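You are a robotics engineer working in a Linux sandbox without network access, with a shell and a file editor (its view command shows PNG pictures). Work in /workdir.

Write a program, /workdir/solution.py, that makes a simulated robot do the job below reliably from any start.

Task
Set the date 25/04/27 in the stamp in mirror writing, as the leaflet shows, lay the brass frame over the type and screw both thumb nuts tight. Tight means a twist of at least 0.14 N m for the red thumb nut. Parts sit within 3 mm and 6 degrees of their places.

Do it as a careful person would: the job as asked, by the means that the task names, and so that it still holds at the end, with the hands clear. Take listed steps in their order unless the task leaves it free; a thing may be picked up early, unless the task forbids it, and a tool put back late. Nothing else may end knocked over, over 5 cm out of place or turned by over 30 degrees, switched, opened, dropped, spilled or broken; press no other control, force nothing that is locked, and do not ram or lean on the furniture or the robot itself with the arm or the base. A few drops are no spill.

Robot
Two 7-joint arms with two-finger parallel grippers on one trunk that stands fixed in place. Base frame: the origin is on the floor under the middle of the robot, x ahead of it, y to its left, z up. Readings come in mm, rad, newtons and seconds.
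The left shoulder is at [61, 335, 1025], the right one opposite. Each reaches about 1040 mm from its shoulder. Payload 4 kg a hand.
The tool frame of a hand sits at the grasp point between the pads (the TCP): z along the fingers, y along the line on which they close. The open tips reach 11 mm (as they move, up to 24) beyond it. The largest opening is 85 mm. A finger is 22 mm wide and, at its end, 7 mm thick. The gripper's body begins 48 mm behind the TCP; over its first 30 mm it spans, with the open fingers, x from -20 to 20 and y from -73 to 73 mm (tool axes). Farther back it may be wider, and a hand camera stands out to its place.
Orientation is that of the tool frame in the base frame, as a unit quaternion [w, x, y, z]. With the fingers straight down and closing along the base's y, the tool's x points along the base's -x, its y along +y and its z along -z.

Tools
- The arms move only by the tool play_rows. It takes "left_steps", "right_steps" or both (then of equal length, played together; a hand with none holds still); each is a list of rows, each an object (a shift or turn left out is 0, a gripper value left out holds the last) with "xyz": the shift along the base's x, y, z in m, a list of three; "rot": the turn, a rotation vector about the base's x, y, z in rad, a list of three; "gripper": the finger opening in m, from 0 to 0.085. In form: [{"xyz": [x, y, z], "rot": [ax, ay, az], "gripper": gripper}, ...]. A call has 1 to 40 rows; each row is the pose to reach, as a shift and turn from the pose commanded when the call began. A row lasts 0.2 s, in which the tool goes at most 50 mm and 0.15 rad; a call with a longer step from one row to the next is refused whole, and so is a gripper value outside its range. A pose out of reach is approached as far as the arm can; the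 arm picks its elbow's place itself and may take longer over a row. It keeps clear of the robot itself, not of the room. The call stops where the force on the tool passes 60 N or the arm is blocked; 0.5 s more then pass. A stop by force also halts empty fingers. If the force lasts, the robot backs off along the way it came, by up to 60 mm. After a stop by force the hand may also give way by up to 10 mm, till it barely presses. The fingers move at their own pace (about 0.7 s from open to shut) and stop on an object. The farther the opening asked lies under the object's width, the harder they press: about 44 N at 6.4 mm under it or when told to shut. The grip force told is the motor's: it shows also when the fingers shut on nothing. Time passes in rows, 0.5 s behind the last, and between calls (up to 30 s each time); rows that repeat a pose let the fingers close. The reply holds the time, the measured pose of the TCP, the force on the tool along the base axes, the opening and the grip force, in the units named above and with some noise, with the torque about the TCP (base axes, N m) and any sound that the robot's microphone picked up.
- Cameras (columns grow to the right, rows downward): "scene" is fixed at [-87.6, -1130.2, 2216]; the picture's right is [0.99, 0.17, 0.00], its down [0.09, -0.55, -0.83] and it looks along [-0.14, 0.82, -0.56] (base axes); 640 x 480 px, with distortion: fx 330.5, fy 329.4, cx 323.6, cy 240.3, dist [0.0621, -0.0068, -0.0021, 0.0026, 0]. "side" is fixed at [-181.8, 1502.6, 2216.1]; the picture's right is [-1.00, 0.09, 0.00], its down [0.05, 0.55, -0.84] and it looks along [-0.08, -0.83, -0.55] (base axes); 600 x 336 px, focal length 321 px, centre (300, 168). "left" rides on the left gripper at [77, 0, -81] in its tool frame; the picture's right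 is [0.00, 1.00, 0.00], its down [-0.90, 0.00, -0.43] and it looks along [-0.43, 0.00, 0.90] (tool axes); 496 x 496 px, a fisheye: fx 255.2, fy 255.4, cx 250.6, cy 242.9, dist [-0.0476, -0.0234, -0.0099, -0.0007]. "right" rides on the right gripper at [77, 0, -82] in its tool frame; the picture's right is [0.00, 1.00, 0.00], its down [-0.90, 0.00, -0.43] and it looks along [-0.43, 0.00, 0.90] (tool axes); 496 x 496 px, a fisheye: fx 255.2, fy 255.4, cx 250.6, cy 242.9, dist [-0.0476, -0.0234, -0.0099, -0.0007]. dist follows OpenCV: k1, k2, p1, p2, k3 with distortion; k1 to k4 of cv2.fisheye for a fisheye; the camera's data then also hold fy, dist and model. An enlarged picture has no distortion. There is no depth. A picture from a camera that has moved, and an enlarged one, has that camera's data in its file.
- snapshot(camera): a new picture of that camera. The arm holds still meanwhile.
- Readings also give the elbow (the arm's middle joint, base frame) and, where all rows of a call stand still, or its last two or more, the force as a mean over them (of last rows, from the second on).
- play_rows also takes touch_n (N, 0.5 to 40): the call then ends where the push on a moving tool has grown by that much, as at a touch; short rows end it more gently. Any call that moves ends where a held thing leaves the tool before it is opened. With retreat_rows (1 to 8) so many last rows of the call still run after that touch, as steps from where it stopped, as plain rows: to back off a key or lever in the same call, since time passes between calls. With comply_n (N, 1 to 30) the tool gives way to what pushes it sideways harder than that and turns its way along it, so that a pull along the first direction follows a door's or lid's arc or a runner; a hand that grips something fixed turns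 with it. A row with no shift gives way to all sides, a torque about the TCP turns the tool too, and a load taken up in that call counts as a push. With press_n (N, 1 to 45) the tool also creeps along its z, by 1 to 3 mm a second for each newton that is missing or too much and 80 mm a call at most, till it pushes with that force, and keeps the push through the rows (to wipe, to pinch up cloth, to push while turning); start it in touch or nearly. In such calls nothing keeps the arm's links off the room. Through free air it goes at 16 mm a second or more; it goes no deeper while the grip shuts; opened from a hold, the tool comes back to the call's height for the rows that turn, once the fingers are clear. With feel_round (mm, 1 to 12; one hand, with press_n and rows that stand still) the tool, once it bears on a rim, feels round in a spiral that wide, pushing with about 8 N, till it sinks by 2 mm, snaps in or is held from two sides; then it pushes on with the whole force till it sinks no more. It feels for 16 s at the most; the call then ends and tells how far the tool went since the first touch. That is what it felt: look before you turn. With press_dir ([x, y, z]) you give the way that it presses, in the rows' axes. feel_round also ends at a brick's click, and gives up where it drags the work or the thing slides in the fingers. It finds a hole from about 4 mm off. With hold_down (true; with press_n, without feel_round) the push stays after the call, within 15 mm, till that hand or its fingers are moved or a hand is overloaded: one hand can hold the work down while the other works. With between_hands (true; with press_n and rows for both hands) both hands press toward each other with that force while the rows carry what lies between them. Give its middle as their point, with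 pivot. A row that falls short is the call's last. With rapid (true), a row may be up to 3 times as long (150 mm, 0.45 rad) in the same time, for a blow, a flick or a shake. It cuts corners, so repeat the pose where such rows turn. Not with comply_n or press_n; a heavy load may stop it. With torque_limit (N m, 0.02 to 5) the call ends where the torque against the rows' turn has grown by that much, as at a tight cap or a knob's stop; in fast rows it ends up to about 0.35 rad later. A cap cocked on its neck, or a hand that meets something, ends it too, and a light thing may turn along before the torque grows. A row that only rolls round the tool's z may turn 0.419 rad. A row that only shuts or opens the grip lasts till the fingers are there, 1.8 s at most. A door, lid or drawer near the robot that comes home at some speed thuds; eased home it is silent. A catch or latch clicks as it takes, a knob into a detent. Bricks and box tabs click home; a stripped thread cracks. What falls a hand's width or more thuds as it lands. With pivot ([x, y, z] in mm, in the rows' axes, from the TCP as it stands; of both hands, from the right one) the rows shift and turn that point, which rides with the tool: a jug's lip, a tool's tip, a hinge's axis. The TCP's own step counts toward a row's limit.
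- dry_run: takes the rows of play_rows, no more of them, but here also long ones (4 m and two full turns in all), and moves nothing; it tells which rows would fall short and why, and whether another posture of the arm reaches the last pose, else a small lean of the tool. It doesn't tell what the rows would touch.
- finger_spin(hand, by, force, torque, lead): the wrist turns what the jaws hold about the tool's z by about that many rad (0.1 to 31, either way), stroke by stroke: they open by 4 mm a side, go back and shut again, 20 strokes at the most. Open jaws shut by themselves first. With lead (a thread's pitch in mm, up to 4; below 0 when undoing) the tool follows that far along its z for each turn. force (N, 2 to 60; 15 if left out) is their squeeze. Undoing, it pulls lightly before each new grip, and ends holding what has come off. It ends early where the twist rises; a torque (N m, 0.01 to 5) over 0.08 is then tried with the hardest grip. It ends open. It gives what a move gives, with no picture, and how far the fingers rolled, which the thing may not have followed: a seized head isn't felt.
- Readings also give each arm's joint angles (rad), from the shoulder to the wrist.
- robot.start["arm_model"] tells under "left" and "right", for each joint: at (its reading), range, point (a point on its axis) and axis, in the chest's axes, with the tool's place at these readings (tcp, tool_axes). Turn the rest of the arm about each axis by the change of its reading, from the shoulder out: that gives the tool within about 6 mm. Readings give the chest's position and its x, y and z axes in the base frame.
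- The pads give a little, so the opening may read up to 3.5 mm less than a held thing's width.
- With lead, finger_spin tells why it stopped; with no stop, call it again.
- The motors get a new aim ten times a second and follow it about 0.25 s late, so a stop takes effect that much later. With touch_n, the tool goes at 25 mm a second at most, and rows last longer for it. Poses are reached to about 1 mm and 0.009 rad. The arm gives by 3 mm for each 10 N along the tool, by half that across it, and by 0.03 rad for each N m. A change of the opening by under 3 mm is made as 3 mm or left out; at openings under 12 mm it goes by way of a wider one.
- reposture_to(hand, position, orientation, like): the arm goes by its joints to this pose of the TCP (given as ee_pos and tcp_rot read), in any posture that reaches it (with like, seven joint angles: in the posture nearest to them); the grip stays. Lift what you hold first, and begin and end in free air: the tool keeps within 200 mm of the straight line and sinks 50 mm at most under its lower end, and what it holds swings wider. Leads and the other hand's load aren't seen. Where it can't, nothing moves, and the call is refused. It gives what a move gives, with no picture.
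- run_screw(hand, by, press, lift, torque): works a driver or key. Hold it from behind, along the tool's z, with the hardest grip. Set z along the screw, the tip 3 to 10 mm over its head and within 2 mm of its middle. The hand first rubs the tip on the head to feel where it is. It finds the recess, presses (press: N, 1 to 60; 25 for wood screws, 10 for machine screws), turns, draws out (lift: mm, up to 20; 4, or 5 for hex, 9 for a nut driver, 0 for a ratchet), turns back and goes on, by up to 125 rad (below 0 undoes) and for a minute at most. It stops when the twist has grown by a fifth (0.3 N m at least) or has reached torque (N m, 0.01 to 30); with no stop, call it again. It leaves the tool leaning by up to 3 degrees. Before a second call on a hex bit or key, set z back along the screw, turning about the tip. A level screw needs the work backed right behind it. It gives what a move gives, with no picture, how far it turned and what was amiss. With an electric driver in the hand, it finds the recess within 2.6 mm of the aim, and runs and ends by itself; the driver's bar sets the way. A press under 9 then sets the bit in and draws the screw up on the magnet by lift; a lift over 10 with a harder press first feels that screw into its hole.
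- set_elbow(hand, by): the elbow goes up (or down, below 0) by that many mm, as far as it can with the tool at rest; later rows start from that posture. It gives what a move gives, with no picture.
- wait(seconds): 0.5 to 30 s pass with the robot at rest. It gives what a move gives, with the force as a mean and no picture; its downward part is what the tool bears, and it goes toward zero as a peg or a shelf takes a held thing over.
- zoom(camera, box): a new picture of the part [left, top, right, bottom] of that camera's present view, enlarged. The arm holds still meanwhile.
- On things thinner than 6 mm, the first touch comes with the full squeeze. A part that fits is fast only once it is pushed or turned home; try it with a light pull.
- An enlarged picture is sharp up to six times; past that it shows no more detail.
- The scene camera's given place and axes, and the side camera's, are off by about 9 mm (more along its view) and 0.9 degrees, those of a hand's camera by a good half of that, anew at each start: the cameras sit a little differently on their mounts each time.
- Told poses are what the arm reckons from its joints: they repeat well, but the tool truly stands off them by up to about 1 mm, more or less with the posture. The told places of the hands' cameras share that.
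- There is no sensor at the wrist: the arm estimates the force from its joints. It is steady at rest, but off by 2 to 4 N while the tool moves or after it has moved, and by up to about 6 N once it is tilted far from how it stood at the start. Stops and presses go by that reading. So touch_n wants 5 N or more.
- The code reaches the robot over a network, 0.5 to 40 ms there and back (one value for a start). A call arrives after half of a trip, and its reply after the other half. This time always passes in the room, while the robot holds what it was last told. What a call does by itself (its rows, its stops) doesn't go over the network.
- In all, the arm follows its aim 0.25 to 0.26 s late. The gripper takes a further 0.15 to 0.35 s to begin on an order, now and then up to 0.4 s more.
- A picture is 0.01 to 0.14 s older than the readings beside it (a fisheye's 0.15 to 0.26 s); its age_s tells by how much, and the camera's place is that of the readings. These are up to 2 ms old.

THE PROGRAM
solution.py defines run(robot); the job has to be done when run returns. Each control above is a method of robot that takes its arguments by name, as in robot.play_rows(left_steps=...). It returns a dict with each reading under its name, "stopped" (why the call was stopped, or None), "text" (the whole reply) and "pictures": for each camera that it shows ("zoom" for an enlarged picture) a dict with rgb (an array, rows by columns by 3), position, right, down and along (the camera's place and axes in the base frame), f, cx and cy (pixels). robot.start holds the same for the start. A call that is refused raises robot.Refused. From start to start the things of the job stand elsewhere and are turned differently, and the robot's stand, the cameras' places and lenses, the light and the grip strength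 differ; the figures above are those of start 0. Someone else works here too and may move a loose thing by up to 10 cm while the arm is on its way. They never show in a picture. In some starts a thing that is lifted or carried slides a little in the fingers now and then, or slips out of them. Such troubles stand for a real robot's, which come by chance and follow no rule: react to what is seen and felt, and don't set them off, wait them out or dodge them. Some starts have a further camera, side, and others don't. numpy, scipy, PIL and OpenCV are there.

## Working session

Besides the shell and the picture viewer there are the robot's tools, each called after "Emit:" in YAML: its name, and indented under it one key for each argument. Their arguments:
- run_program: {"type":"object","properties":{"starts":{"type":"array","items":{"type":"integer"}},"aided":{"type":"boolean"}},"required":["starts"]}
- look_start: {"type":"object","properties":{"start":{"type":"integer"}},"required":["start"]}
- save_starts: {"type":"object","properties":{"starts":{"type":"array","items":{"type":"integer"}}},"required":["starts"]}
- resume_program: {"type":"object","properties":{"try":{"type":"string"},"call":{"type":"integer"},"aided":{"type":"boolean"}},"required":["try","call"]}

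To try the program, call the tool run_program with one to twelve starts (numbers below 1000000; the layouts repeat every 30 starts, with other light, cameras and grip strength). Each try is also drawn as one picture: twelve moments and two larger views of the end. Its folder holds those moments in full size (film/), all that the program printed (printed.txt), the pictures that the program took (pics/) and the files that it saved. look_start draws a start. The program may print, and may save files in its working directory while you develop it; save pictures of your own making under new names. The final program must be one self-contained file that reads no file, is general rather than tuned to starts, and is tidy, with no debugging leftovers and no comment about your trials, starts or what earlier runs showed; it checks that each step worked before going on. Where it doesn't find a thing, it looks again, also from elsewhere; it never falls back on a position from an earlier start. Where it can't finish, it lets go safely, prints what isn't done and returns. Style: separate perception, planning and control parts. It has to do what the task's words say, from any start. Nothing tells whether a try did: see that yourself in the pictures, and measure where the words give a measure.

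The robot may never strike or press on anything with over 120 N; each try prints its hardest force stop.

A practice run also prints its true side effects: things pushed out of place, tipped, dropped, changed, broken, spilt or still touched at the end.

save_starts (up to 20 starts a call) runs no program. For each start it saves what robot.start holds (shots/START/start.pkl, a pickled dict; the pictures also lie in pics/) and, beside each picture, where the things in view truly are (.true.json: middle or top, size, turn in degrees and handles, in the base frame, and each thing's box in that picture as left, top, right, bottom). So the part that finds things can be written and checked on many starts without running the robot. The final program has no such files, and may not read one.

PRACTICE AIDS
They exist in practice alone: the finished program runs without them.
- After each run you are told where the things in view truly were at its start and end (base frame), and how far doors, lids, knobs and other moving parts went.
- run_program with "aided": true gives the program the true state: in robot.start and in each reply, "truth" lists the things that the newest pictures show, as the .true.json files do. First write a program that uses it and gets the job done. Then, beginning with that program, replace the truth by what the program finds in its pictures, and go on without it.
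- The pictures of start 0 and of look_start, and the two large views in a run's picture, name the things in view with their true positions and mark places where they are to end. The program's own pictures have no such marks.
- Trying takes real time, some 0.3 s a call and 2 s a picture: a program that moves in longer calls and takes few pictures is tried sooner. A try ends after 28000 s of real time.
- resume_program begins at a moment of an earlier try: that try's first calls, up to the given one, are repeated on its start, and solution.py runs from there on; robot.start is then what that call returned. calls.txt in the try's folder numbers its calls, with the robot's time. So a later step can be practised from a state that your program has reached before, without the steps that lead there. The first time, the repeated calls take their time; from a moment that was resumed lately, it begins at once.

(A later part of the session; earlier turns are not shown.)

```bash
cd /workdir && cat src/c_find.py src/d_stray.py
```

```text
# ======================================================================================
# Perception: finding the mat and the parts on it
# ======================================================================================

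SOLID = (0, 0)            # a shape without a hole


class TopView:
    """Pictures redrawn on a level plane. Columns run along the x of `pose`, rows against its y."""

    def __init__(self, views, pose, half, step, solids=()):
        self.pose, self.step = pose, step
        self.middle = np.floor(np.array(half) / step)
        columns, rows = np.meshgrid(*(np.arange(2 * count + 1) for count in self.middle))
        points = self.place(np.stack([columns.ravel(), rows.ravel()], axis=1))
        total, weights = np.zeros((*rows.shape, 3)), np.zeros((*rows.shape, 1))
        for view in views:
            nearness = 200.0 / np.linalg.norm(points - view.camera[:3, 3], axis=1)
            weight = (view.sees(points, solids) * nearness ** 8).reshape(weights.shape)
            blur = np.clip(0.35 * step * view.pixels_per_mm(pose[:3, 3]), 0.3, 3.0)
            pixels = view.project(points).reshape(*rows.shape, 2).astype(np.float32)
            picture = cv2.GaussianBlur(view.rgb.astype(np.float32), (0, 0), blur)
            total += weight * cv2.remap(picture, pixels, None, cv2.INTER_LINEAR)
            weights += weight
        self.seen = weights[..., 0] > 0
        self.rgb = (total / np.maximum(weights, 1e-12)).astype(np.float32)

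    def place(self, pixels):
        flat = (np.asarray(pixels, float) - self.middle) * [self.step, -self.step]
        return transform(self.pose, np.concatenate([flat, np.zeros_like(flat[..., :1])], axis=-1))

    def pixel(self, points):
        return transform(np.linalg.inv(self.pose), points)[..., :2] / [self.step, -self.step] + self.middle


def tints(rgb):
    """How much greener than red, and than blue, each pixel is, whatever its brightness."""
    logs = np.log(rgb + 8.0)
    return logs[..., 1] - logs[..., 0], logs[..., 1] - logs[..., 2]


def disc(radius):
    return cv2.getStructuringElement(cv2.MORPH_ELLIPSE, (2 * int(radius) + 1,) * 2)


def mat_mask(top):
    """The pixels that show the green mat, judged against the neutral surfaces in the same picture."""
    over_red, over_blue = tints(cv2.GaussianBlur(top.rgb, (0, 0), 1.0))
    pale = top.seen & (top.rgb[..., 1] > 50) & (np.abs(over_red - over_blue) < 0.3)
    if not pale.any():
        return pale
    green = over_red + over_blue
    neutral, greenest = np.percentile(green[pale], [20, 97])
    mask = pale & (green > neutral + max(0.045, 0.55 * (greenest - neutral))) & (green < greenest + 0.1)
    return cv2.morphologyEx(mask.astype(np.uint8), cv2.MORPH_OPEN, disc(8 / top.step)) > 0


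def shape_mask(step, yaw, half, hole):
    """A rectangle with a rectangular hole, turned by `yaw`, as weights that add up to one."""
    count = int(np.hypot(*half) / step) + 1
    right, up = np.meshgrid(np.arange(-count, count + 1) * step, np.arange(count, -count - 1, -1) * step)
    x, y = np.abs(right * np.cos(yaw) + up * np.sin(yaw)), np.abs(up * np.cos(yaw) - right * np.sin(yaw))
    inside, cut = (np.clip(np.minimum(a - x, b - y) / step + 0.5, 0, 1) for a, b in (half, hole))
    mask = inside * (1 - cut * (hole[0] > 0))
    return (mask / mask.sum()).astype(np.float32)


def match_shape(top, terms, yaw_step, count=1, apart=40.0):
    """The best places, as (score, pose), for a pattern whose terms are (weight, map, half, hole)."""
    best = np.full(top.seen.shape, -np.inf, np.float32)
    yaws = np.zeros_like(best)
    for yaw in np.arange(0, np.pi, yaw_step):
        score = sum(weight * cv2.filter2D(values.astype(np.float32), -1, shape_mask(top.step, yaw, half, hole),
                                          borderType=cv2.BORDER_CONSTANT)
                    for weight, values, half, hole in terms)
        yaws[score > best] = yaw
        best = np.maximum(best, score)
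    found = []
    for _ in range(count):
        _, score, _, pixel = cv2.minMaxLoc(best)
        found.append((score, level_pose(top.place(pixel), yaw_of(top.pose) + yaws[pixel[::-1]])))
        cv2.circle(best, pixel, int(apart / top.step), -1e6, -1)
    return found


def facing(pose, yaw):
    """The pose of a part that looks the same from both ends, with its x nearest to `yaw`."""
    return pose if abs(wrap(yaw_of(pose) - yaw)) <= np.pi / 2 else pose @ level_pose([0, 0, 0], np.pi)


def find_mat(views):
    """The pose of the mat's free part: x to the right along its front edge, y away from the robot."""
    tops = [TopView([view], level_pose([500, 0, TABLE_HEIGHT]), (600, 1000), 6.0) for view in views]
    green = np.any([mat_mask(top) for top in tops], axis=0)
    wider = (MAT_HALF[0] + 50, MAT_HALF[1] + 50)
    score, pose = match_shape(tops[0], [(1, green, MAT_HALF, SOLID), (-1, green, wider, MAT_HALF)], 0.03)[0]
    return facing(pose, np.arctan2(pose[1, 3], pose[0, 3]) - np.pi / 2) if score > 0.2 else None


def ramp(values, low, high):
    return np.clip((values - low) / (high - low), 0, 1)


# These four want colours that are balanced so that the mat is mid grey.
def darkness(rgb):
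    return -np.log((rgb[..., 1] + 8) / 168)


def wooden(rgb):
    over_red, over_blue = tints(rgb)
    return ramp(np.minimum(-over_red, over_blue), 0.06, 0.14)


def brassy(rgb):
    over_red, over_blue = tints(rgb)
    return ramp(over_blue + 0.7 * over_red, 0.12, 0.35)


def painted(rgb):
    over_red, over_blue = tints(rgb)
    return ramp(-over_red - np.maximum(over_blue, 0), 0.2, 0.5)


class Survey:
    """Finds the parts roughly, by their shapes and by their colours relative to the mat's."""

    def __init__(self, views, mat):
        tops = [TopView([view], mat, MAT_HALF, 6.0) for view in views]
        gains = [160.0 / np.median(top.rgb[top.seen], axis=0) if top.seen.any() else np.ones(3) for top in tops]
        self.mat, self.gain = mat, np.median(gains, axis=0)
        self.views = [view.tinted(gain) for view, gain in zip(views, gains)]

    def top(self, height, step, solids=()):
        return TopView(self.views, self.mat @ make_pose([BESIDE_MAT / 2, 0, height]),
                       (MAT_HALF[0] + BESIDE_MAT / 2 + 10, MAT_HALF[1] + 10), step, solids)

    def best(self, top, terms, least, count):
        found = match_shape(top, terms, 0.035, count)
        return [facing(pose, yaw_of(self.mat)) for score, pose in found if score > least]

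    def racks(self):
        top = self.top(RACK_FLOOR, 3.0)
        wood = wooden(top.rgb)
        return self.best(top, [(1, wood, RACK_HALF, SOLID), (-1, wood, np.add(RACK_HALF, 10), RACK_HALF)], 0.45, 1)

    def holders(self):
        top = self.top(HOLDER_HEIGHT, 2.5)
        (over_red, over_blue), dark = tints(top.rgb), darkness(top.rgb) * top.seen
        steel = ramp(over_blue, 0.08, -0.03) * ramp(over_red, 0.02, -0.04) * ramp(dark, 0.8, 0.4)
        row, ends = (72, POCKET_HALF[1]), ((102, 17), (74, 30))
        return self.best(top, [(1, ramp(dark, 0.3, 1.0), row, SOLID), (1, steel, *ends),
                               (-1, ramp(dark, 0.3, 1.0), *ends), (-0.5, steel, (118, 17), (106, 30))], 0.7, 2)

    def frames(self, height=REST_HEIGHT + FRAME_THICKNESS, least=0.4):
        top = self.top(height, 2.5)
        brass = brassy(top.rgb)
        return self.best(top, [(1, brass, FRAME_HALF, WINDOW_HALF),
                               (-1, brass, np.add(FRAME_HALF, 10), np.add(FRAME_HALF, 3))], least, 2)

    def rests(self, solids):
        """The frame's rest: two crossbars with a spine between them. The frame may hide much of it."""
        top = self.top(REST_HEIGHT / 2, 2.0, solids)
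        wood = wooden(top.rgb) * (1 - brassy(top.rgb))
        return self.best(top, [(1, wood, REST_HALF, (56, 30)), (1, wood, (56, 5), SOLID),
                               (-2, wood, (48, 25), (60, 11))], 0.7, 1)

    def nuts(self, solids):
        top = self.top(NUT_HEIGHT / 2, 1.5, solids)
        paint = painted(top.rgb) * ramp(darkness(top.rgb), 1.7, 1.3)
        found = match_shape(top, [(1, paint, (9, 9), (3, 3)), (-1, paint, (20, 20), (14, 14))], np.pi, 4, 15.0)
        return [shifted(pose, NUT_HEIGHT / 2 * UP) for score, pose in found if score > 0.35]

    def lumps(self, solids):
        """Small things on the table, other than these solids; any part is redder than the mat round it."""
        grown = [(pose, [(np.subtract(low, 4), np.add(high, 4)) for low, high in boxes]) for pose, boxes in solids]
        top = self.top(12.0, 1.5, grown)
        red = np.clip(100 - 400 * tints(top.rgb)[0], 0, 255).astype(np.uint8)
        odd = ramp(cv2.subtract(red, cv2.medianBlur(red, 41)) / 400, 0.04, 0.1) * ramp(darkness(top.rgb), 1.5, 1.1)
        found = match_shape(top, [(1, odd, (7, 7), SOLID), (-3, odd, (32, 32), (26, 26))], np.pi, 4, 25.0)
        return [pose for score, pose in found if score > 0.35]


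FACE_STEP = 0.5


def face_picture(strokes):
    """A type's face as it looks from above: the character mirrored, black on white."""
    picture = np.ones((31 * 5, 25 * 5), np.float32)
    points = np.array(strokes) * -5 / FACE_STEP + [62, 77]
    cv2.polylines(picture, [np.rint(points).astype(np.int32)], False, 0.0, int(9.5 / FACE_STEP))
    return cv2.GaussianBlur(cv2.resize(picture, (25, 31), interpolation=cv2.INTER_AREA), (0, 0), 0.7)


FACES = {character: face_picture(strokes) for character, strokes in STROKES.items()}


def evened(grey, stroke):
    """Each pixel's brightness relative to the ground round it; this takes shadows out and keeps dark strokes."""
    ground = cv2.morphologyEx(grey, cv2.MORPH_CLOSE, disc(stroke / FACE_STEP))
    return grey / (cv2.GaussianBlur(ground, (0, 0), 1.0) + 1)


def read_face(top, grey, pixel, yaws):
    """The best (score, character, pose) for a type's face near this pixel of a top view in grey."""
    best = (-1.0, None, None)
    for yaw in yaws:
        c, s = np.cos(yaw), np.sin(yaw)
        warp = np.array([[c, s, pixel[0] - 18 * c - 21 * s], [-s, c, pixel[1] + 18 * s - 21 * c]])
        patch = cv2.warpAffine(grey, warp, (37, 43), flags=cv2.INTER_LINEAR | cv2.WARP_INVERSE_MAP)
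        for character, face in FACES.items():
            _, score, _, (x, y) = cv2.minMaxLoc(cv2.matchTemplate(patch, face, cv2.TM_CCOEFF_NORMED))
            score += 0.03 * c       # characters that look the same upside down count as upright
            if score > best[0]:
                best = (score, character, level_pose(top.place(warp @ [x + 12, y + 15, 1]), yaw_of(top.pose) + yaw))
    return best


def read_types(views, pose, half):
    """The (character, pose) of all types with faces in a rectangle around `pose`, the clearest first."""
    top = TopView(views, pose, half, FACE_STEP)
    shade = evened(cv2.GaussianBlur(top.rgb[..., 2], (0, 0), 0.8), 2.5)
    grey, found, tried = top.rgb.mean(axis=2), [], []
    for level in (0.7, 0.55, 0.8, 0.4):
        ink = (top.seen & (shade < level)).astype(np.uint8)
        for left, upper, width, height, area in cv2.connectedComponentsWithStats(ink)[2][1:]:
            middle = np.array([left + (width - 1) / 2, upper + (height - 1) / 2])
            if (not 9 < max(width, height) * FACE_STEP < 19 or area * FACE_STEP ** 2 < 14
                    or any(np.linalg.norm(middle - other) < radius for other, radius in tried)):
                continue
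            score, character, place = read_face(top, grey, middle, np.radians(np.arange(0, 360, 6)))
            clear = score > (0.96 if character == "/" else 0.86)        # any dark line is much like a slash
            tried.append((middle, (10.0 if clear else 1.5) / FACE_STEP))
            if clear:
                found.append((score, character, place))
    return [entry[1:] for entry in sorted(found, key=lambda entry: -entry[0])]


def shows_character(view, pose, character):
    """Whether a face with this character lies at this pose, the right way up."""
    top = TopView([view], pose, (12, 12), FACE_STEP)
    score, read, place = read_face(top, evened(top.rgb.mean(axis=2), 2.0), top.middle, [0.0])
    return read == character and score > 0.8 and distance(place, pose) < 1.7


def characters_set(view, holder):
    """How many of the date's characters, from the first on, show in their pockets."""
    return next((index for index, character in enumerate(DATE)
                 if not shows_character(view, holder @ type_seat(index), character)), len(DATE))


# ======================================================================================
# Perception: parts that have fallen and may lie any way up
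# ======================================================================================

class Body:
    """A part as it looks from any side: its edges, and spots that have its colour (1) or have not (-1).

    `turns` are the rotations to try in a search, `step` is the search's grain and `half` its field of view.
    `holds` are the ways to take the part, as (middle of the grip, closing direction, width).
    """

    def __init__(self, colour, height, boxes, turns, step, half, holds):
        self.colour, self.middle, self.outline = colour, -height / 2 * UP, Outline(boxes)
        self.turns, self.step, self.half, self.holds = turns, step, half, holds
        self.spots, self.signs = np.zeros((0, 3)), np.zeros(0)

    def paint(self, sign, *groups):
        spots = np.vstack(groups)
        self.spots, self.signs = np.vstack([self.spots, spots]), np.r_[self.signs, np.full(len(spots), sign)]

    def block(self, low, high):
        for start, end in combinations(box_corners(low, high), 2):
            if np.count_nonzero(end - start) == 1:
                self.outline.line(start, end, int(np.linalg.norm(end - start) / 3))


def all_turns(spins):
    """Rotations that point a part's z every way, each with these spins about it."""
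    return [turn(UP * yaw) @ turn([0, tilt, 0]) @ turn(UP * spin) for tilt in np.linspace(0, np.pi, 16)
            for yaw in np.linspace(0, 2 * np.pi, int(31 * np.sin(tilt)) + 1, endpoint=False) for spin in spins]


def ring(radius, height, count):
    return np.array([radius * heading(yaw) + height * UP for yaw in np.arange(count) * 2 * np.pi / count])


def type_body():
    (a, b), foot, (x, y, z) = STEM_HALF, FOOT_HALF[1], np.eye(3)
    holds = [(-8 * z, y, 2 * b), (-11 * z, x, 2 * a), (-15 * z, z, TYPE_HEIGHT + 1),
             (-24 * z, y, 2 * foot), (-22 * z, x, 2 * a)]
    body = Body(wooden, TYPE_HEIGHT, FACE.boxes, all_turns(np.arange(12) * np.pi / 12), 1.0, (40, 40), holds)
    body.block((-a, -b, -STEM_HEIGHT), (a, b, 0))
    body.block((-a, -foot, -TYPE_HEIGHT), (a, foot, -STEM_HEIGHT))
    body.paint(1, box_corners((-a, -5, -14), (a, 5, -5)), box_corners((-4, -b, -14), (4, b, -5)),
               box_corners((-a, -7, -28), (a, 7, -22)), box_corners((-4, -foot, -28), (4, foot, -22)),
               ring(5.0, -TYPE_HEIGHT, 4))
    body.paint(-1, ring(3.0, 0, 4), ring(6.0, 0, 8))
    return body


def nut_body():
    holds = [(-NUT_HEIGHT / 2 * UP, heading(yaw), 2 * NUT_RADIUS) for yaw in np.arange(8) * np.pi / 8]
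    body = Body(painted, NUT_HEIGHT, NUT.boxes, all_turns([0.0]), 0.7, (36, 36), holds)
    for radius, height, count in ((10.4, -0.5, 24), (10.4, 0.4 - NUT_HEIGHT, 24), (5.2, 0, 12), (3.3, 0, 8),
                                  (3.5, -NUT_HEIGHT, 8)):
        body.outline.circle((0, 0, height), radius, count)
    body.paint(1, ring(8.0, 0, 8), ring(10.4, -3, 10), ring(10.4, -9, 10), ring(8.0, -NUT_HEIGHT, 8),
               ring(4.6, -NUT_HEIGHT, 12))
    body.paint(-1, ring(4.3, 0, 12))
    return body


def frame_body():
    """The frame's length lies near level and its heading is known roughly. It is taken across, or by one rail."""
    turns = [turn(UP * yaw) @ turn([0, pitch, 0]) @ turn([roll, 0, 0]) for yaw in np.linspace(-0.16, 0.16, 9)
             for pitch in np.linspace(-0.4, 0.4, 17) for roll in np.linspace(-1.2, 1.2, 13)]
    holds = [(np.array([x, y, -2.5]), np.array([0, 1, 0]), width) for x in (0, -25, 25)
             for y, width in ((0, 2 * FRAME_HALF[1]), (-13.75, 8.5), (13.75, 8.5))]
    body = Body(brassy, FRAME_THICKNESS, [], turns, 1.5, (125, 45), holds)
    body.outline.include(FRAME, np.eye(4))
    body.outline.rectangle((0, 0, 0.3 - FRAME_THICKNESS), (103.7, 17.75), (20, 4))
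    body.paint(1, [(x, y, 0) for x in np.linspace(-96, 96, 16) for y in (-14, 14)])
    return body


TYPE_BODY, NUT_BODY, FRAME_BODY = type_body(), nut_body(), frame_body()


class Evidence:
    """One picture as maps of edges by their direction, and of colour, on a plane that faces the camera."""
    DIRECTIONS = 12

    def __init__(self, view, body, centre, shifts):
        self.eye, self.body, self.centre = view.camera[:3, 3], body, centre
        self.plane = make_pose(centre, Rotation.align_vectors([self.eye - centre], [UP])[0].as_matrix())
        self.cells = np.rint(self.flatten(centre + shifts)).astype(int)
        self.span = np.abs(self.cells).max()
        half = (self.span + 2) * body.step + 1.4 * np.linalg.norm(body.outline.points - body.middle, axis=1).max()
        top = TopView([view], self.plane, (half, half), body.step)
        slopes = np.gradient(np.sqrt(top.rgb + 4), axis=(1, 0))
        across = [np.linalg.norm(slopes[0] * np.sin(angle) - slopes[1] * np.cos(angle), axis=2)
                  for angle in np.arange(self.DIRECTIONS) * np.pi / self.DIRECTIONS]
        edges = (np.array(across) - np.roll(across, self.DIRECTIONS // 2, axis=0)).clip(0)
        maps = [cv2.GaussianBlur(cv2.dilate(edge / (edge + 0.3), disc(1)), (0, 0), 0.8) - 0.3 for edge in edges]
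        colour = body.colour(top.rgb) - 0.5
        maps = (np.array([*maps, colour, -colour]) * cv2.erode(top.seen.astype(np.uint8), disc(2))).astype(np.float32)
        self.windows = np.lib.stride_tricks.sliding_window_view(maps, (2 * self.span + 1,) * 2, axis=(1, 2))
        self.corner = top.middle - self.span

    def flatten(self, points):
        """Where points appear on the plane, in pixels from its middle."""
        local = (points - self.centre) @ self.plane[:3, :3]
        return local[:, :2] / [self.body.step, -self.body.step] / (
            1 - local[:, 2:] / np.linalg.norm(self.eye - self.centre))

    def scores(self, pose):
        """How well the picture shows the part at this pose, moved by each of the shifts."""
        body, outline = self.body, self.body.outline
        points = transform(pose, np.vstack([outline.points, body.spots]))
        pixels, edges = self.flatten(points), len(outline.points)
        along = self.flatten(points[:edges] + outline.tangents @ pose[:3, :3].T) - pixels[:edges]
        layers = np.r_[np.rint(np.arctan2(along[:, 1], along[:, 0]) / np.pi * self.DIRECTIONS) % self.DIRECTIONS,
                       self.DIRECTIONS + (body.signs < 0)]
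        seen = ~blocked(self.eye, points, pose, outline.boxes)
        columns, rows = np.rint(pixels[seen] + self.corner).astype(int).T
        total = self.windows[layers[seen].astype(int), rows, columns].sum(axis=0)
        return total[self.cells[:, 1] + self.span, self.cells[:, 0] + self.span]


def colour_match(views, body, pose, solids=()):
    """How well each visible spot agrees with the pictures, from -1 to 1; first those of the part's colour."""
    agreement, signs, points = [], [], transform(pose, body.spots)
    for view in views:
        seen = view.sees(points, [*solids, (pose, body.outline.boxes)])
        columns, rows = np.rint(view.project(points[seen])).astype(int).T
        agreement.extend((2 * body.colour(view.rgb[rows, columns]) - 1) * body.signs[seen])
        signs.extend(body.signs[seen])
    return [np.array(agreement)[np.array(signs) == sign] for sign in (1, -1)]


def rough_poses(views, body, place, taken):
    """The likeliest few poses of a part whose middle lies near this place and away from those `taken`."""
    centre, axes = place[:3, 3], [np.arange(-reach, reach + 0.1, 1.5 * body.step) for reach in (21, 21, 15)]
    shifts = np.stack(np.meshgrid(*axes), axis=-1).reshape(-1, 3) @ place[:3, :3].T
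    for other in taken:
        shifts = shifts[np.linalg.norm(centre + shifts - other, axis=1) > 12]
    evidence, guesses, chosen = [Evidence(view, body, centre, shifts) for view in views], [], []
    for rotation in place[:3, :3] @ body.turns:
        pose = make_pose(centre, rotation) @ make_pose(-body.middle)
        scores = sum(one.scores(pose) for one in evidence)
        guesses.append((scores.max(), shifted(pose, shifts[scores.argmax()])))
    for _, pose in sorted(guesses, key=lambda guess: -guess[0]):
        if len(chosen) < 16 and all(np.linalg.norm(difference(pose, other) / np.repeat([6, 0.4], 3)) > 1
                                    for other in chosen):
            chosen.append(pose)
    return chosen


def find_body(views, body, place, solids, taken):
    """The poses, the likeliest first, at which the pictures show a part near this place, any way up."""
    found = []
    for guess in rough_poses(views, body, place, taken):
        fit = fit_pose(views, body.outline, guess, np.repeat([5, 0.3], 3), solids,
                       widths=np.array([1.6, 1.3, 1.0, 0.7, 0.5, 0.3, 0.3]) * max(1, body.step))
        own, other = colour_match(views, body, fit.pose, solids)
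        if fit.quality > 0.45 and own.sum() > 0.25 * len(own) and (body is NUT_BODY or other.sum() >= 0):
            found.append((fit.count * (fit.quality - 0.4) + own.sum() + other.sum(), fit.pose))
    return [pose for merit, pose in sorted(found, key=lambda entry: -entry[0]) if merit > 70]
```

```bash
cd /workdir && cat src/e_plan.py
```

```text
# ======================================================================================
# Planning
# ======================================================================================

UPPER_ARM, FOREARM, WRIST_TO_TCP = 421.0, 314.0, 309.5
ARM_REACH = 728.0         # shoulder to wrist, a little short of the stretched arm
HAND_BOXES = [((-21, -73, -85), (21, 73, -42)), ((-45, -45, -360), (45, 45, -56)),      # body and wrist
              ((35, -25, -130), (105, 25, -62))]                                        # camera
TRAVEL_HEIGHT = 110.0     # of the TCP over the table; whatever is carried then clears everything
GRIP_LIFT = 30.0          # this much of the way to and from a grip is straight up and down
ROWS_PER_CALL, TURN_PER_ROW = 40, 0.14
FRAME_OPENING, NUT_OPENING, STROKE_OPENING = 45.0, 33.0, 27.0
LONG_SWING = 1.24         # the widest turn of the fingers round a nut that stays clear of the types


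def shoulder_of(start, side):
    point = start["arm_model"][side]["point"]
    return np.array([point[0][0], point[0][1], point[1][2]]) + start["chest position"]


def told_camera(picture):
    axes = np.array([picture["right"], picture["down"], picture["along"]], float).T
    return make_pose(picture["position"], Rotation.from_matrix(axes).as_matrix())


def zoom_box(lens, camera, points):
    pixels = project(lens, camera, points)
    middle = (pixels.min(axis=0) + pixels.max(axis=0)) / 2
    half = np.maximum(np.ptp(pixels, axis=0) / 2, 30)
    size = np.array(lens["rgb"].shape[1::-1])
    return [int(value) for value in np.r_[np.clip(middle - half, 0, size - 20), np.clip(middle + half, 20, size)]]


def tool_pose(position, yaw, lean=(0.0, 0.0, 0.0)):
    """Fingers down, the camera looking along `yaw`, then turned by the rotation vector `lean`."""
    return make_pose(position, turn(lean) @ turn(UP * yaw) @ FINGERS_DOWN)


def yaw_and_lean(tool):
    axis = np.cross(-UP, tool[:3, 2])
    lean = axis * np.arctan2(np.linalg.norm(axis), -tool[2, 2]) / max(np.linalg.norm(axis), 1e-9)
    return yaw_of(turn(-lean) @ tool[:3, :3] @ FINGERS_DOWN), lean


def lean_of(tool):
    return np.pi - tilt_of(tool)


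def bearing(shoulder, position):
    return np.arctan2(position[1] - shoulder[1], position[0] - shoulder[0])


def winding_for(shoulder, position, yaw):
    """About how far the last joint is from the middle of its range with the tool at this yaw."""
    return wrap(yaw - bearing(shoulder, position) - np.pi)


def plan_leg(shoulder, here, there, winding, pace):
    """Poses along a straight line; the tool turns the way round that the last joint allows."""
    (yaw, lean), (end_yaw, end_lean) = yaw_and_lean(here), yaw_and_lean(there)
    start, end = here[:3, 3], there[:3, 3]
    winding += wrap(winding_for(shoulder, start, yaw) - winding)
    swing = wrap(bearing(shoulder, end) - bearing(shoulder, start))
    spin = wrap(end_yaw - yaw)
    if abs(winding + spin - swing) > max(np.pi, abs(winding) + 0.2):
        spin -= 2 * np.pi * np.sign(winding + spin - swing)
    count = int(np.ceil(max(np.linalg.norm(end - start) / pace,
                            (abs(spin) + np.linalg.norm(end_lean - lean)) / TURN_PER_ROW, 1)))
    poses = [tool_pose(start + (end - start) * share, yaw + spin * share, lean + (end_lean - lean) * share)
             for share in np.arange(1, count + 1) / count]
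    return poses, winding + spin - swing


def split_path(start, poses):
    """Cuts a path into calls whose rows are few enough and turn less than half a turn."""
    parts = [[]]
    for pose in poses:
        if len(parts[-1]) == ROWS_PER_CALL or np.linalg.norm(difference(start, pose)[3:]) > 2.9:
            start = parts[-1][-1]
            parts.append([])
        parts[-1].append(pose)
    return parts


def overreach(shoulder, tool):
    """By how much the wrist would lie beyond the arm's reach with the tool at this pose."""
    return np.linalg.norm(tool[:3, 3] - WRIST_TO_TCP * tool[:3, 2] - shoulder) - ARM_REACH


def elbow_for(shoulder, tool):
    """About where the arm puts its elbow: in one plane with the shoulder and the tool's axis."""
    arm = tool[:3, 3] - WRIST_TO_TCP * tool[:3, 2] - shoulder
    length, aside = np.linalg.norm(arm), np.cross(arm, np.cross(arm, tool[:3, 2]))
    along = min(UPPER_ARM, (UPPER_ARM ** 2 - FOREARM ** 2 + length ** 2) / (2 * length))
    return shoulder + along * arm / length + np.sqrt(UPPER_ARM ** 2 - along ** 2) * aside / np.linalg.norm(aside)


def within_reach(shoulder, tool, spare=12.0):
    """The pose, drawn toward the shoulder as far as the arm needs."""
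    back = -2.0 * heading(bearing(shoulder, tool[:3, 3]))
    for _ in range(200):
        if overreach(shoulder, tool) <= -spare:
            break
        tool = shifted(tool, back)
    return tool


def box_distance(pose, half, points):
    """How far points lie outside a rectangle on the table; below 0 inside it."""
    beyond = np.abs(transform(np.linalg.inv(pose), points)[..., :2]) - half
    return np.linalg.norm(beyond.clip(0), axis=-1) + beyond.max(axis=-1).clip(None, 0)


def parking_path(shoulder, tool, mat):
    """Draws the idle hand in, then swings it outward until it is well clear of the mat."""
    start, yaw, path = bearing(shoulder, tool[:3, 3]), yaw_and_lean(tool)[0], []
    for swing in np.sign(shoulder[1]) * np.arange(0.0, 1.7, 0.2):
        position = shoulder + 300 * heading(start + swing) + 50 * UP
        path.append(tool_pose(position, yaw + swing))
        if box_distance(mat, MAT_HALF, position) > 370:
            break
    return path


def survey_poses(shoulder, mat, count):
    """Three places to look from; each further survey takes others."""
    aside, back = [(0, -60), (50, 0), (-50, -110)][count % 3]
    return [within_reach(shoulder, tool_pose(transform(mat, [x + aside, back, 210]), yaw_of(mat)))
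            for x in (-150, 40, 230)]


def way_up(shoulder, tool, height):
    """Straight up to this height; at the edge of the arm's reach the last part draws in."""
    if tool[2, 3] > height - 3:
        return []
    top = within_reach(shoulder, at_height(tool, height), 3.0)
    return [top] if distance(top, tool) < 1 else [at_height(tool, min(height, tool[2, 3] + GRIP_LIFT)), top]


def travel_path(shoulder, here, there, height):
    """Up to the travel height, across, and down again."""
    if distance(here, there) < 6 and np.linalg.norm(difference(here, there)[3:]) < 0.15:
        return [there]
    return [*way_up(shoulder, here, height), *way_up(shoulder, there, height)[::-1], there]


def finger_pose(tips, yaw, width, lean=(0.0, 0.0, 0.0)):
    """The tool's pose that brings the finger tips to this point when they are `width` apart."""
    return tool_pose(tips, yaw, lean) @ make_pose(-tip_length(width) * UP)


def reachable_grip(shoulder, tips, yaw, width, rise=0.0):
    """A grip from above that leans outward no more than the reach needs; `rise` keeps a leaning finger up."""
    outward = -heading(bearing(shoulder, tips) + np.pi / 2)
    for lean in np.arange(0.0, 0.5, 0.02):
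        grip = finger_pose(tips + rise * lean * UP, yaw, width, lean * outward)
        if overreach(shoulder, shifted(grip, GRIP_LIFT * UP)) < -3:
            return grip
    raise Trouble("a part is out of reach")


def centred(held):
    """A part's pose in the hand once the flat pads have squared it up between them."""
    pitch = np.arctan2(held[0, 2], -held[2, 2])
    return make_pose(held[:3, 3] * [1, 0, 1], turn([0, -pitch, 0]) @ FINGERS_DOWN)


def gap_to(pose, boxes, points):
    """The least distance between these points and the boxes; below 0 if a point lies inside."""
    local = transform(np.linalg.inv(pose), points)
    return min(np.maximum(np.array(low) - local, local - high).max(axis=1).min() for low, high in boxes)


def hand_gap(tool, opening, points):
    return gap_to(tool, finger_boxes(opening) + HAND_BOXES, points)


def hand_height(tool, opening):
    """The height of the hand's lowest point, less a margin that is wider for its body than for its fingers."""
    boxes, up = np.array(finger_boxes(opening)[::3] + HAND_BOXES), tool[2, :3]
    return tool[2, 3] + (np.minimum(boxes[:, 0] * up, boxes[:, 1] * up).sum(axis=1) - [1.8, 1.8, 8, 8, 8]).min()


def ways_down(body, held, width, table):
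    """How a held part can be set on the table, as (cost, its pose over the origin), the best first.

    The hand leans so that the part comes down the right way up, or as near to that as it can.
    """
    axis, ways = held[:3, 2] if abs(held[1, 2]) < 0.5 else held[:3, 0], []
    for quarter in range(4):
        up = turn([0, quarter * np.pi / 2, 0]) @ axis
        lean, uprightness = np.arctan2(up[0], -up[2]), up @ held[:3, 2]
        for short in (0.0, 0.1, 0.2) if abs(lean) < 1.4 else ():
            part = make_pose([0, 0, 0], turn([0, lean - np.sign(lean) * short, 0]) @ FINGERS_DOWN @ held[:3, :3])
            part = at_height(part, table - transform(part, body.outline.points)[:, 2].min())
            fall = max(0.0, table - hand_height(part @ np.linalg.inv(held), width))
            if fall < 5:
                ways.append((7 * (1 - uprightness) + 8 * short + abs(lean) + 0.4 * fall, shifted(part, fall * UP)))
    return sorted(ways, key=lambda way: way[0])


def stray_grips(body, pose, table):
    """All grips that stay clear of the table, as (cost, tool's pose, the part's pose in the hand, width)."""
    grips = []
    for (middle, across, width), side, pitch in product(body.holds, (1, -1), np.arange(36) * np.pi / 18):
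        along = UP if abs(across[2]) < 0.5 else np.array([1.0, 0, 0])
        axes = np.column_stack([np.cross(side * across, along), side * across, along]) @ turn([0, pitch, 0])
        if pose[2, :3] @ axes[:, 2] > -0.4:
            continue
        for aside, depth in product((0, -4, 4, -8, 8), (7, 5, 3, 1.5, 0, -1.5)):
            offset = make_pose([aside, 0, depth - tip_length(width)])
            square = make_pose(middle, axes) @ offset
            tools = [(roll, pose @ make_pose(middle, axes @ turn([roll, 0, 0])) @ offset) for roll in (0, 0.25, -0.25)]
            tools = [(roll, tool) for roll, tool in tools if hand_height(tool, width) > table]
            if tools and hand_gap(square, width + 4, body.outline.points) > 1.5:
                held = np.linalg.inv(square)
                looseness = 0.1 * abs(aside) + 0.04 * (depth - 7) ** 2 + 50 / width
                grips += [(cost + looseness + lean_of(tool) + 8 * abs(roll), tool, held, width)
                          for cost, _ in ways_down(body, held, width, table)[:1] for roll, tool in tools]
    return sorted(grips, key=lambda grip: grip[0])


def next_grips(body, part):
    """The grips that a part at this pose will want next: a leaning one to right it, else a type's usual ones."""
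    middle = transform(part, body.middle)
    if tilt_of(part) < 1.0:
        return [finger_pose(middle, yaw_of(part) + spin, 20.0) for spin in (0, np.pi) if body is TYPE_BODY]
    axis, lean = (2, 1.0) if tilt_of(part) < 2.2 else (1, 0.5)
    yaw = np.arctan2(part[1, axis], part[0, axis])
    return [finger_pose(middle, yaw, 20.0, lean * heading(yaw + np.pi / 2))]


def surface_points(solids):
    """Points on the tops and sides of these solids."""
    points = []
    for pose, boxes in solids:
        for low, high in boxes:
            axes = [np.linspace(start, end, int((end - start) / 4) + 2) for start, end in zip(low, high)]
            grid = np.stack(np.meshgrid(*axes, indexing="ij"), axis=-1)
            points += [transform(pose, face.reshape(-1, 3)) for face in (grid[[0, -1]], grid[:, [0, -1]], grid[:, :, -1])]
    return np.vstack(points)


def grid_points(pose, half, step):
    axes = [np.linspace(-extent, extent, int(2 * extent / step) + 2) for extent in half]
    return transform(pose, np.stack(np.meshgrid(*axes, [0.0]), axis=-1).reshape(-1, 3))


def angles(start, end):
    return np.linspace(start, end, int(abs(end - start) / TURN_PER_ROW) + 2)


def stroke_pose(stud, yaw, angle, press=0.0):
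    """Finger tips round a nut, set off away from the types so that they can swing. `stud` has x outward."""
    tips = stud[:3, 3] + 4.0 * heading(yaw_of(stud) + angle) + (NUT_SEAT - 6.5 - press) * UP
    return finger_pose(tips, yaw + angle, 2 * NUT_RADIUS)


class Bench:
    """Where the things on the table are, and where that leaves room."""

    def __init__(self, mat, shoulder):
        self.mat, self.shoulder = mat, shoulder
        self.holder = self.rack = self.frame = self.rest = None
        self.nuts = []          # the loose ones
        self.types = []         # (character, pose) of the loose ones
        self.grips_tried = []   # on parts that have fallen

    @property
    def table(self):
        return self.mat[2, 3]

    def stud(self, end):
        """The foot of the stud at this end of the holder, with x pointing outward."""
        return self.holder @ level_pose([end * STUD_X, 0, 0], 0.0 if end > 0 else np.pi)

    def blocks(self, without=(), laden=True):
        """Each thing as blocks: (pose of the top face, half sizes). Holder and rack count as full if `laden`."""
        things = [(self.holder, HOLDER_HEIGHT, HOLDER_HALF), (self.rack, RACK_FLOOR + 4, RACK_HALF),
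                  (self.frame, REST_HEIGHT + FRAME_THICKNESS, FRAME_HALF), (self.rest, REST_HEIGHT, REST_HALF),
                  *((nut, NUT_HEIGHT, (NUT_RADIUS, NUT_RADIUS)) for nut in self.nuts)]
        if laden:
            things += [(self.holder, HOLDER_HEIGHT + THREAD_START, (100, 11)),
                       (self.rack, RACK_FLOOR + TYPE_HEIGHT, (102, 37)),
                       *((pose, TYPE_HEIGHT, FOOT_HALF) for _, pose in self.types)]
        return [(at_height(pose, self.table + height), half) for pose, height, half in things
                if pose is not None and not any(pose is other for other in without)]

    def solids(self, stamp):
        """The things in detail, as (pose, boxes); `stamp` is the outline of the holder with what is on it."""
        solids = [(pose, [((-a, -b, self.table - pose[2, 3]), (a, b, 0))])
                  for pose, (a, b) in self.blocks([self.rest], laden=False)]
        if self.rest is not None:
            solids.append((at_height(self.rest, self.table + REST_HEIGHT), REST_BOXES))
        return [*solids, (self.holder, stamp.boxes), *((pose, FACE.boxes) for _, pose in self.types)]

    def admits(self, body, pose, stamp):
        """Whether a part can lie at this pose without being sunk into the table or into something on it."""
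        floors = [(self.mat, 0.0, (2000, 2000)), (self.rack, RACK_FLOOR, RACK_HALF),
                  (self.holder, HOLDER_HEIGHT - POCKET_DEPTH, HOLDER_HALF)]
        firm = [(at_height(place, self.table + height), [((3 - a, 3 - b, -100), (a - 3, b - 3, 0))])
                for place, height, (a, b) in floors if place is not None]
        firm += [(self.holder, stamp.boxes), *((place, FACE.boxes) for _, place in self.types)]
        return all(gap_to(place, boxes, transform(pose, body.spots)) > -3.5 for place, boxes in firm)

    def leaflets(self):
        """Points on the sloping stands of the leaflets behind the mat."""
        x, z = np.meshgrid(np.arange(-300.0, 560.0, 12.0), np.arange(0.0, 270.0, 12.0))
        return transform(self.mat, np.stack([x, MAT_HALF[1] - 10 + z * np.where(x < 110, 0.5, 0.2), z], -1).reshape(-1, 3))

    def obstacles(self, without=()):
        return np.vstack([self.leaflets(), *(grid_points(pose, half, 5.0) for pose, half in self.blocks(without))])

    def room(self, points, without=()):
        """How far each point is from the nearest thing or edge of the working area."""
        area = self.mat @ make_pose([BESIDE_MAT / 4, -10, 0]), (MAT_HALF[0] + BESIDE_MAT / 4, MAT_HALF[1] - 5)
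        return np.min([-box_distance(*area, points),
                       *(box_distance(pose, half, points) for pose, half in self.blocks(without))], axis=0)

    def spare(self, places, yaw):
        """For a holder at each of these places: the margin by which an upright hand reaches both studs.

        Nearness to the leaflets counts like a lack of reach.
        """
        ends = np.array([places + side * (STUD_X + 4) * heading(yaw) for side in (-1, 1)])
        wrists = ends * [1, 1, 0] + (self.table + 100 + WRIST_TO_TCP) * UP
        return np.minimum(ARM_REACH - np.linalg.norm(wrists - self.shoulder, axis=-1),
                          MAT_HALF[1] - 30 - transform(np.linalg.inv(self.mat), ends)[..., 1]).min(axis=0)

    def holder_workable(self):
        return self.spare(self.holder[:3, 3], yaw_of(self.holder)) > 0

    def holder_spot(self):
        """The best workable place near the holder, and the nuts that lie in the way of it."""
        grid, options = grid_points(at_height(self.mat, self.holder[2, 3]), MAT_HALF, 4.0), []
        for spin in np.arange(-1.5, 1.55, 0.1):
            yaw = yaw_of(self.holder) + spin
            places = grid[self.spare(grid, yaw) > 2]
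            places = places[self.room(places, [self.holder, *self.nuts]) > HOLDER_HALF[1] + 5]
            if abs(wrap(yaw - yaw_of(self.mat))) > 1.35 or not len(places):
                continue
            rim = places[:, None] + grid_points(level_pose([0, 0, 0], yaw), HOLDER_HALF, 15.0)
            room = self.room(rim, [self.holder, *self.nuts]).min(axis=1)
            if self.frame is not None:      # the fingers need room to take the frame by its middle
                room = np.minimum(room, box_distance(self.frame, (20, 36), rim).min(axis=1))
            in_way = [box_distance(level_pose(nut[:3, 3], yaw), HOLDER_HALF, places) < NUT_RADIUS + 12
                      for nut in self.nuts]
            cost = (np.linalg.norm(places - self.holder[:3, 3], axis=1) + 120 * abs(spin) + 90 * sum(in_way)
                    + 20 * (10 - self.spare(places, yaw)).clip(0) + 20 * (16 - room).clip(0))
            best = np.where(room > 6, cost, np.inf).argmin()
            if room[best] > 6:
                options.append((cost[best], level_pose(places[best], yaw),
                                [nut for nut, hit in zip(self.nuts, in_way) if hit[best]]))
        if not options:
            raise Trouble("there is no free place for the holder within reach")
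        return min(options, key=lambda option: option[0])[1:]

    def lift_between(self, start, end):
        """How high the holder must be carried from one pose to the other."""
        way = difference(start, end)
        swept = np.vstack([grid_points(start @ nudge(share * way), HOLDER_HALF, 11.0)
                           for share in np.linspace(0, 1, 12)])
        return 12 + max([0.0] + [pose[2, 3] - self.table for pose, half in self.blocks([self.holder])
                                 if box_distance(pose, half, swept).min() < 6])

    def nut_grip(self, nut, upright=False):
        """The grip on a nut that leaves most room round the hand. Leaning keeps the pads upright."""
        obstacles, options = self.obstacles([nut]), []
        for lean in (0.0,) if upright else (0.0, 0.1, -0.1, 0.2, -0.2, 0.3, -0.3, 0.4, -0.4, 0.5, -0.5):
            for yaw in yaw_of(self.mat) + np.arange(0, 2 * np.pi, np.pi / 12):
                tips = nut[:3, 3] + (9 * abs(lean) - 10.5) * UP
                grip = finger_pose(tips, yaw, 2 * NUT_RADIUS, lean * heading(yaw + np.pi / 2))
                winding = abs(winding_for(self.shoulder, tips, yaw))
                if winding < 2.4 and overreach(self.shoulder, shifted(grip, GRIP_LIFT * UP)) < -4:
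                    gap = min(hand_gap(shifted(grip, lift * UP), NUT_OPENING, obstacles) for lift in (0, 60))
                    options.append((min(gap, 7) - 3 * abs(lean) - 0.3 * winding, gap, grip))
        _, gap, grip = max(options, key=lambda option: option[0], default=(0, -1, None))
        return grip if gap > 0 else None

    def comfortable(self, tool):
        """Whether the arm takes this pose well within its joints' ranges and clear of what is beside the table."""
        wrist = tool[:3, 3] - WRIST_TO_TCP * tool[:3, 2]
        arm = (wrist - self.shoulder) @ tool[:3, :3]
        (x, y, z), elbow = transform(np.linalg.inv(self.mat), [wrist, elbow_for(self.shoulder, tool)])
        return (overreach(self.shoulder, shifted(tool, GRIP_LIFT * UP)) < -4 and abs(np.arctan2(arm[1], arm[0])) < 2.5
                and 0.9 < np.arccos(arm[2] / np.linalg.norm(arm)) < 1.9 and elbow[0] > 35 - MAT_HALF[0]
                and (z > 280 or -MAT_HALF[0] - 40 < x < MAT_HALF[0] + BESIDE_MAT and y > -MAT_HALF[1] - 40))

    def hand_room(self, tools, opening, obstacles):
        """The least gap round the hand at these poses, as far as it matters."""
        if not all(self.comfortable(tool) for tool in tools):
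            return -50.0
        return min([5.0] + [hand_gap(tool, opening, obstacles) for tool in tools])

    def free_place(self, body, part, held, opening, keep_free=()):
        """The nearest pose to `part` within easy reach, with room round it, the hand and the next grip; or None."""
        spots, spins = grid_points(at_height(self.mat, part[2, 3]), MAT_HALF, 10.0), np.arange(-6, 6) * np.pi / 6
        room = np.min([self.room(spots), *(box_distance(*area, spots) for area in keep_free)], axis=0)
        beyond = np.linalg.norm((spots - self.shoulder)[:, :2], axis=1) - ARM_REACH + 25
        wanted = 25 + np.linalg.norm(transform(part, body.outline.points)[:, :2] - part[:2, 3], axis=1).max()
        cost = np.linalg.norm(spots - part[:3, 3], axis=1) + 30 * ((wanted - room).clip(0) + beyond.clip(0))
        obstacles, best = self.obstacles(), (0.0, None)
        for index in np.argsort(cost[:, None] + 150 * np.abs(spins), axis=None)[:5000]:
            place = make_pose(spots[index // len(spins)], turn(UP * spins[index % len(spins)]) @ part[:3, :3])
            merit = self.hand_room([place @ np.linalg.inv(held)], opening, obstacles)
            if merit == 5:
                merit += (50 + self.hand_room(next_grips(body, place), 30.0, obstacles)) / 55
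            best = max(best, (merit, place), key=lambda entry: entry[0])
            if merit == 6:
                break
        return best[1]

    def stray_grip(self, body, pose, solids):
        """The best grip on a fallen part, as (tool's pose, the part's pose in the hand, width); each is given once."""
        obstacles, best = np.vstack([self.leaflets(), surface_points(solids)]), (np.inf, None)
        for cost, tool, held, width in stray_grips(body, pose, self.table):
            if cost - 10 > best[0]:
                break
            if self.comfortable(tool) and all(np.linalg.norm(difference(tool, other) / np.repeat([3, 0.15], 3)) > 1
                                              for other in self.grips_tried):
                gap = min(self.hand_room([tool], width, obstacles),
                          self.hand_room([tool, tool @ make_pose(-GRIP_LIFT * UP)], width + 10, obstacles))
                if gap > -1 and cost - 2 * gap < best[0]:
                    best = (cost - 2 * gap, (tool, held, width))
        if best[1] is None:
            raise Trouble("there is no room to take the fallen part")
        self.grips_tried.append(best[1][0])
        return best[1]

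    def frame_grip(self, pose):
        tips = [*pose[:2, 3], max(pose[2, 3] - 12, self.table + 1)]
        return reachable_grip(self.shoulder, np.array(tips), yaw_of(pose), 2 * FRAME_HALF[1], rise=18.0)

    def in_order(self, body, pose, solids):
        """Whether a part stands the right way up where it can be taken in the usual way."""
        height, level = pose[2, 3] + 2 * body.middle[2] - self.table, tilt_of(pose) < 0.1
        if body is FRAME_BODY:
            return (tilt_of(pose) < 0.03 and height < REST_HEIGHT + 2
                    and hand_gap(self.frame_grip(pose), FRAME_OPENING, surface_points(solids)) > -1)
        if body is TYPE_BODY and self.rack is not None and box_distance(self.rack, RACK_HALF, pose[:3, 3]) < 0:
            return level and abs(height - RACK_FLOOR) < 2
        return (level and abs(height) < 3 and self.room(pose[:3, 3]) > 25
                and self.hand_room(next_grips(body, pose), 30.0, self.obstacles()) > 2)

    def close_poses(self, place):
        """Three poses from which the hand's camera sees a place from different sides."""
        x, y, _ = transform(np.linalg.inv(self.mat), place[:3, 3])
        return [within_reach(self.shoulder, tool_pose(transform(self.mat, [x + back, min(y, 45) + aside, 115]), yaw_of(self.mat)))
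                for back, aside in ((20, 65), (20, -65), (100, 0))]

    def hiding_places(self, body, near):
        """Where a fallen part hardly shows from afar: on the holder, behind it, and a type on the rack."""
        behind = 42 * np.sign(self.holder[:3, 1] @ self.mat[:3, 1])
        places = [self.holder @ make_pose([x, y, z]) for y, z in ((0, 16), (behind, 10 - HOLDER_HEIGHT))
                  for x in ((0, -40, 40) if body is FRAME_BODY else np.linspace(-90, 90, 6))]
        if body is TYPE_BODY and self.rack is not None:
            places += [self.rack @ make_pose([x, y, 15]) for x in np.linspace(-102, 102, 6) for y in (-40, 0, 40)]
        return sorted(places, key=lambda place: distance(place, near))

    def stroke_yaw(self, end):
        """The tool's yaw for a nut: along the row, with the camera on the side that has room."""
        obstacles, stud = self.obstacles([self.holder]), self.stud(end)

        def merit(yaw):
            gap = min(hand_gap(stroke_pose(stud, yaw, angle), STROKE_OPENING, obstacles)
                      for angle in (-LONG_SWING / 2, LONG_SWING / 2))
            return min(gap, 15) - 30 * max(0.0, abs(winding_for(self.shoulder, stud[:3, 3], yaw)) - 2.0)

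        return max((yaw_of(stud) + np.pi, yaw_of(stud)), key=merit)
```

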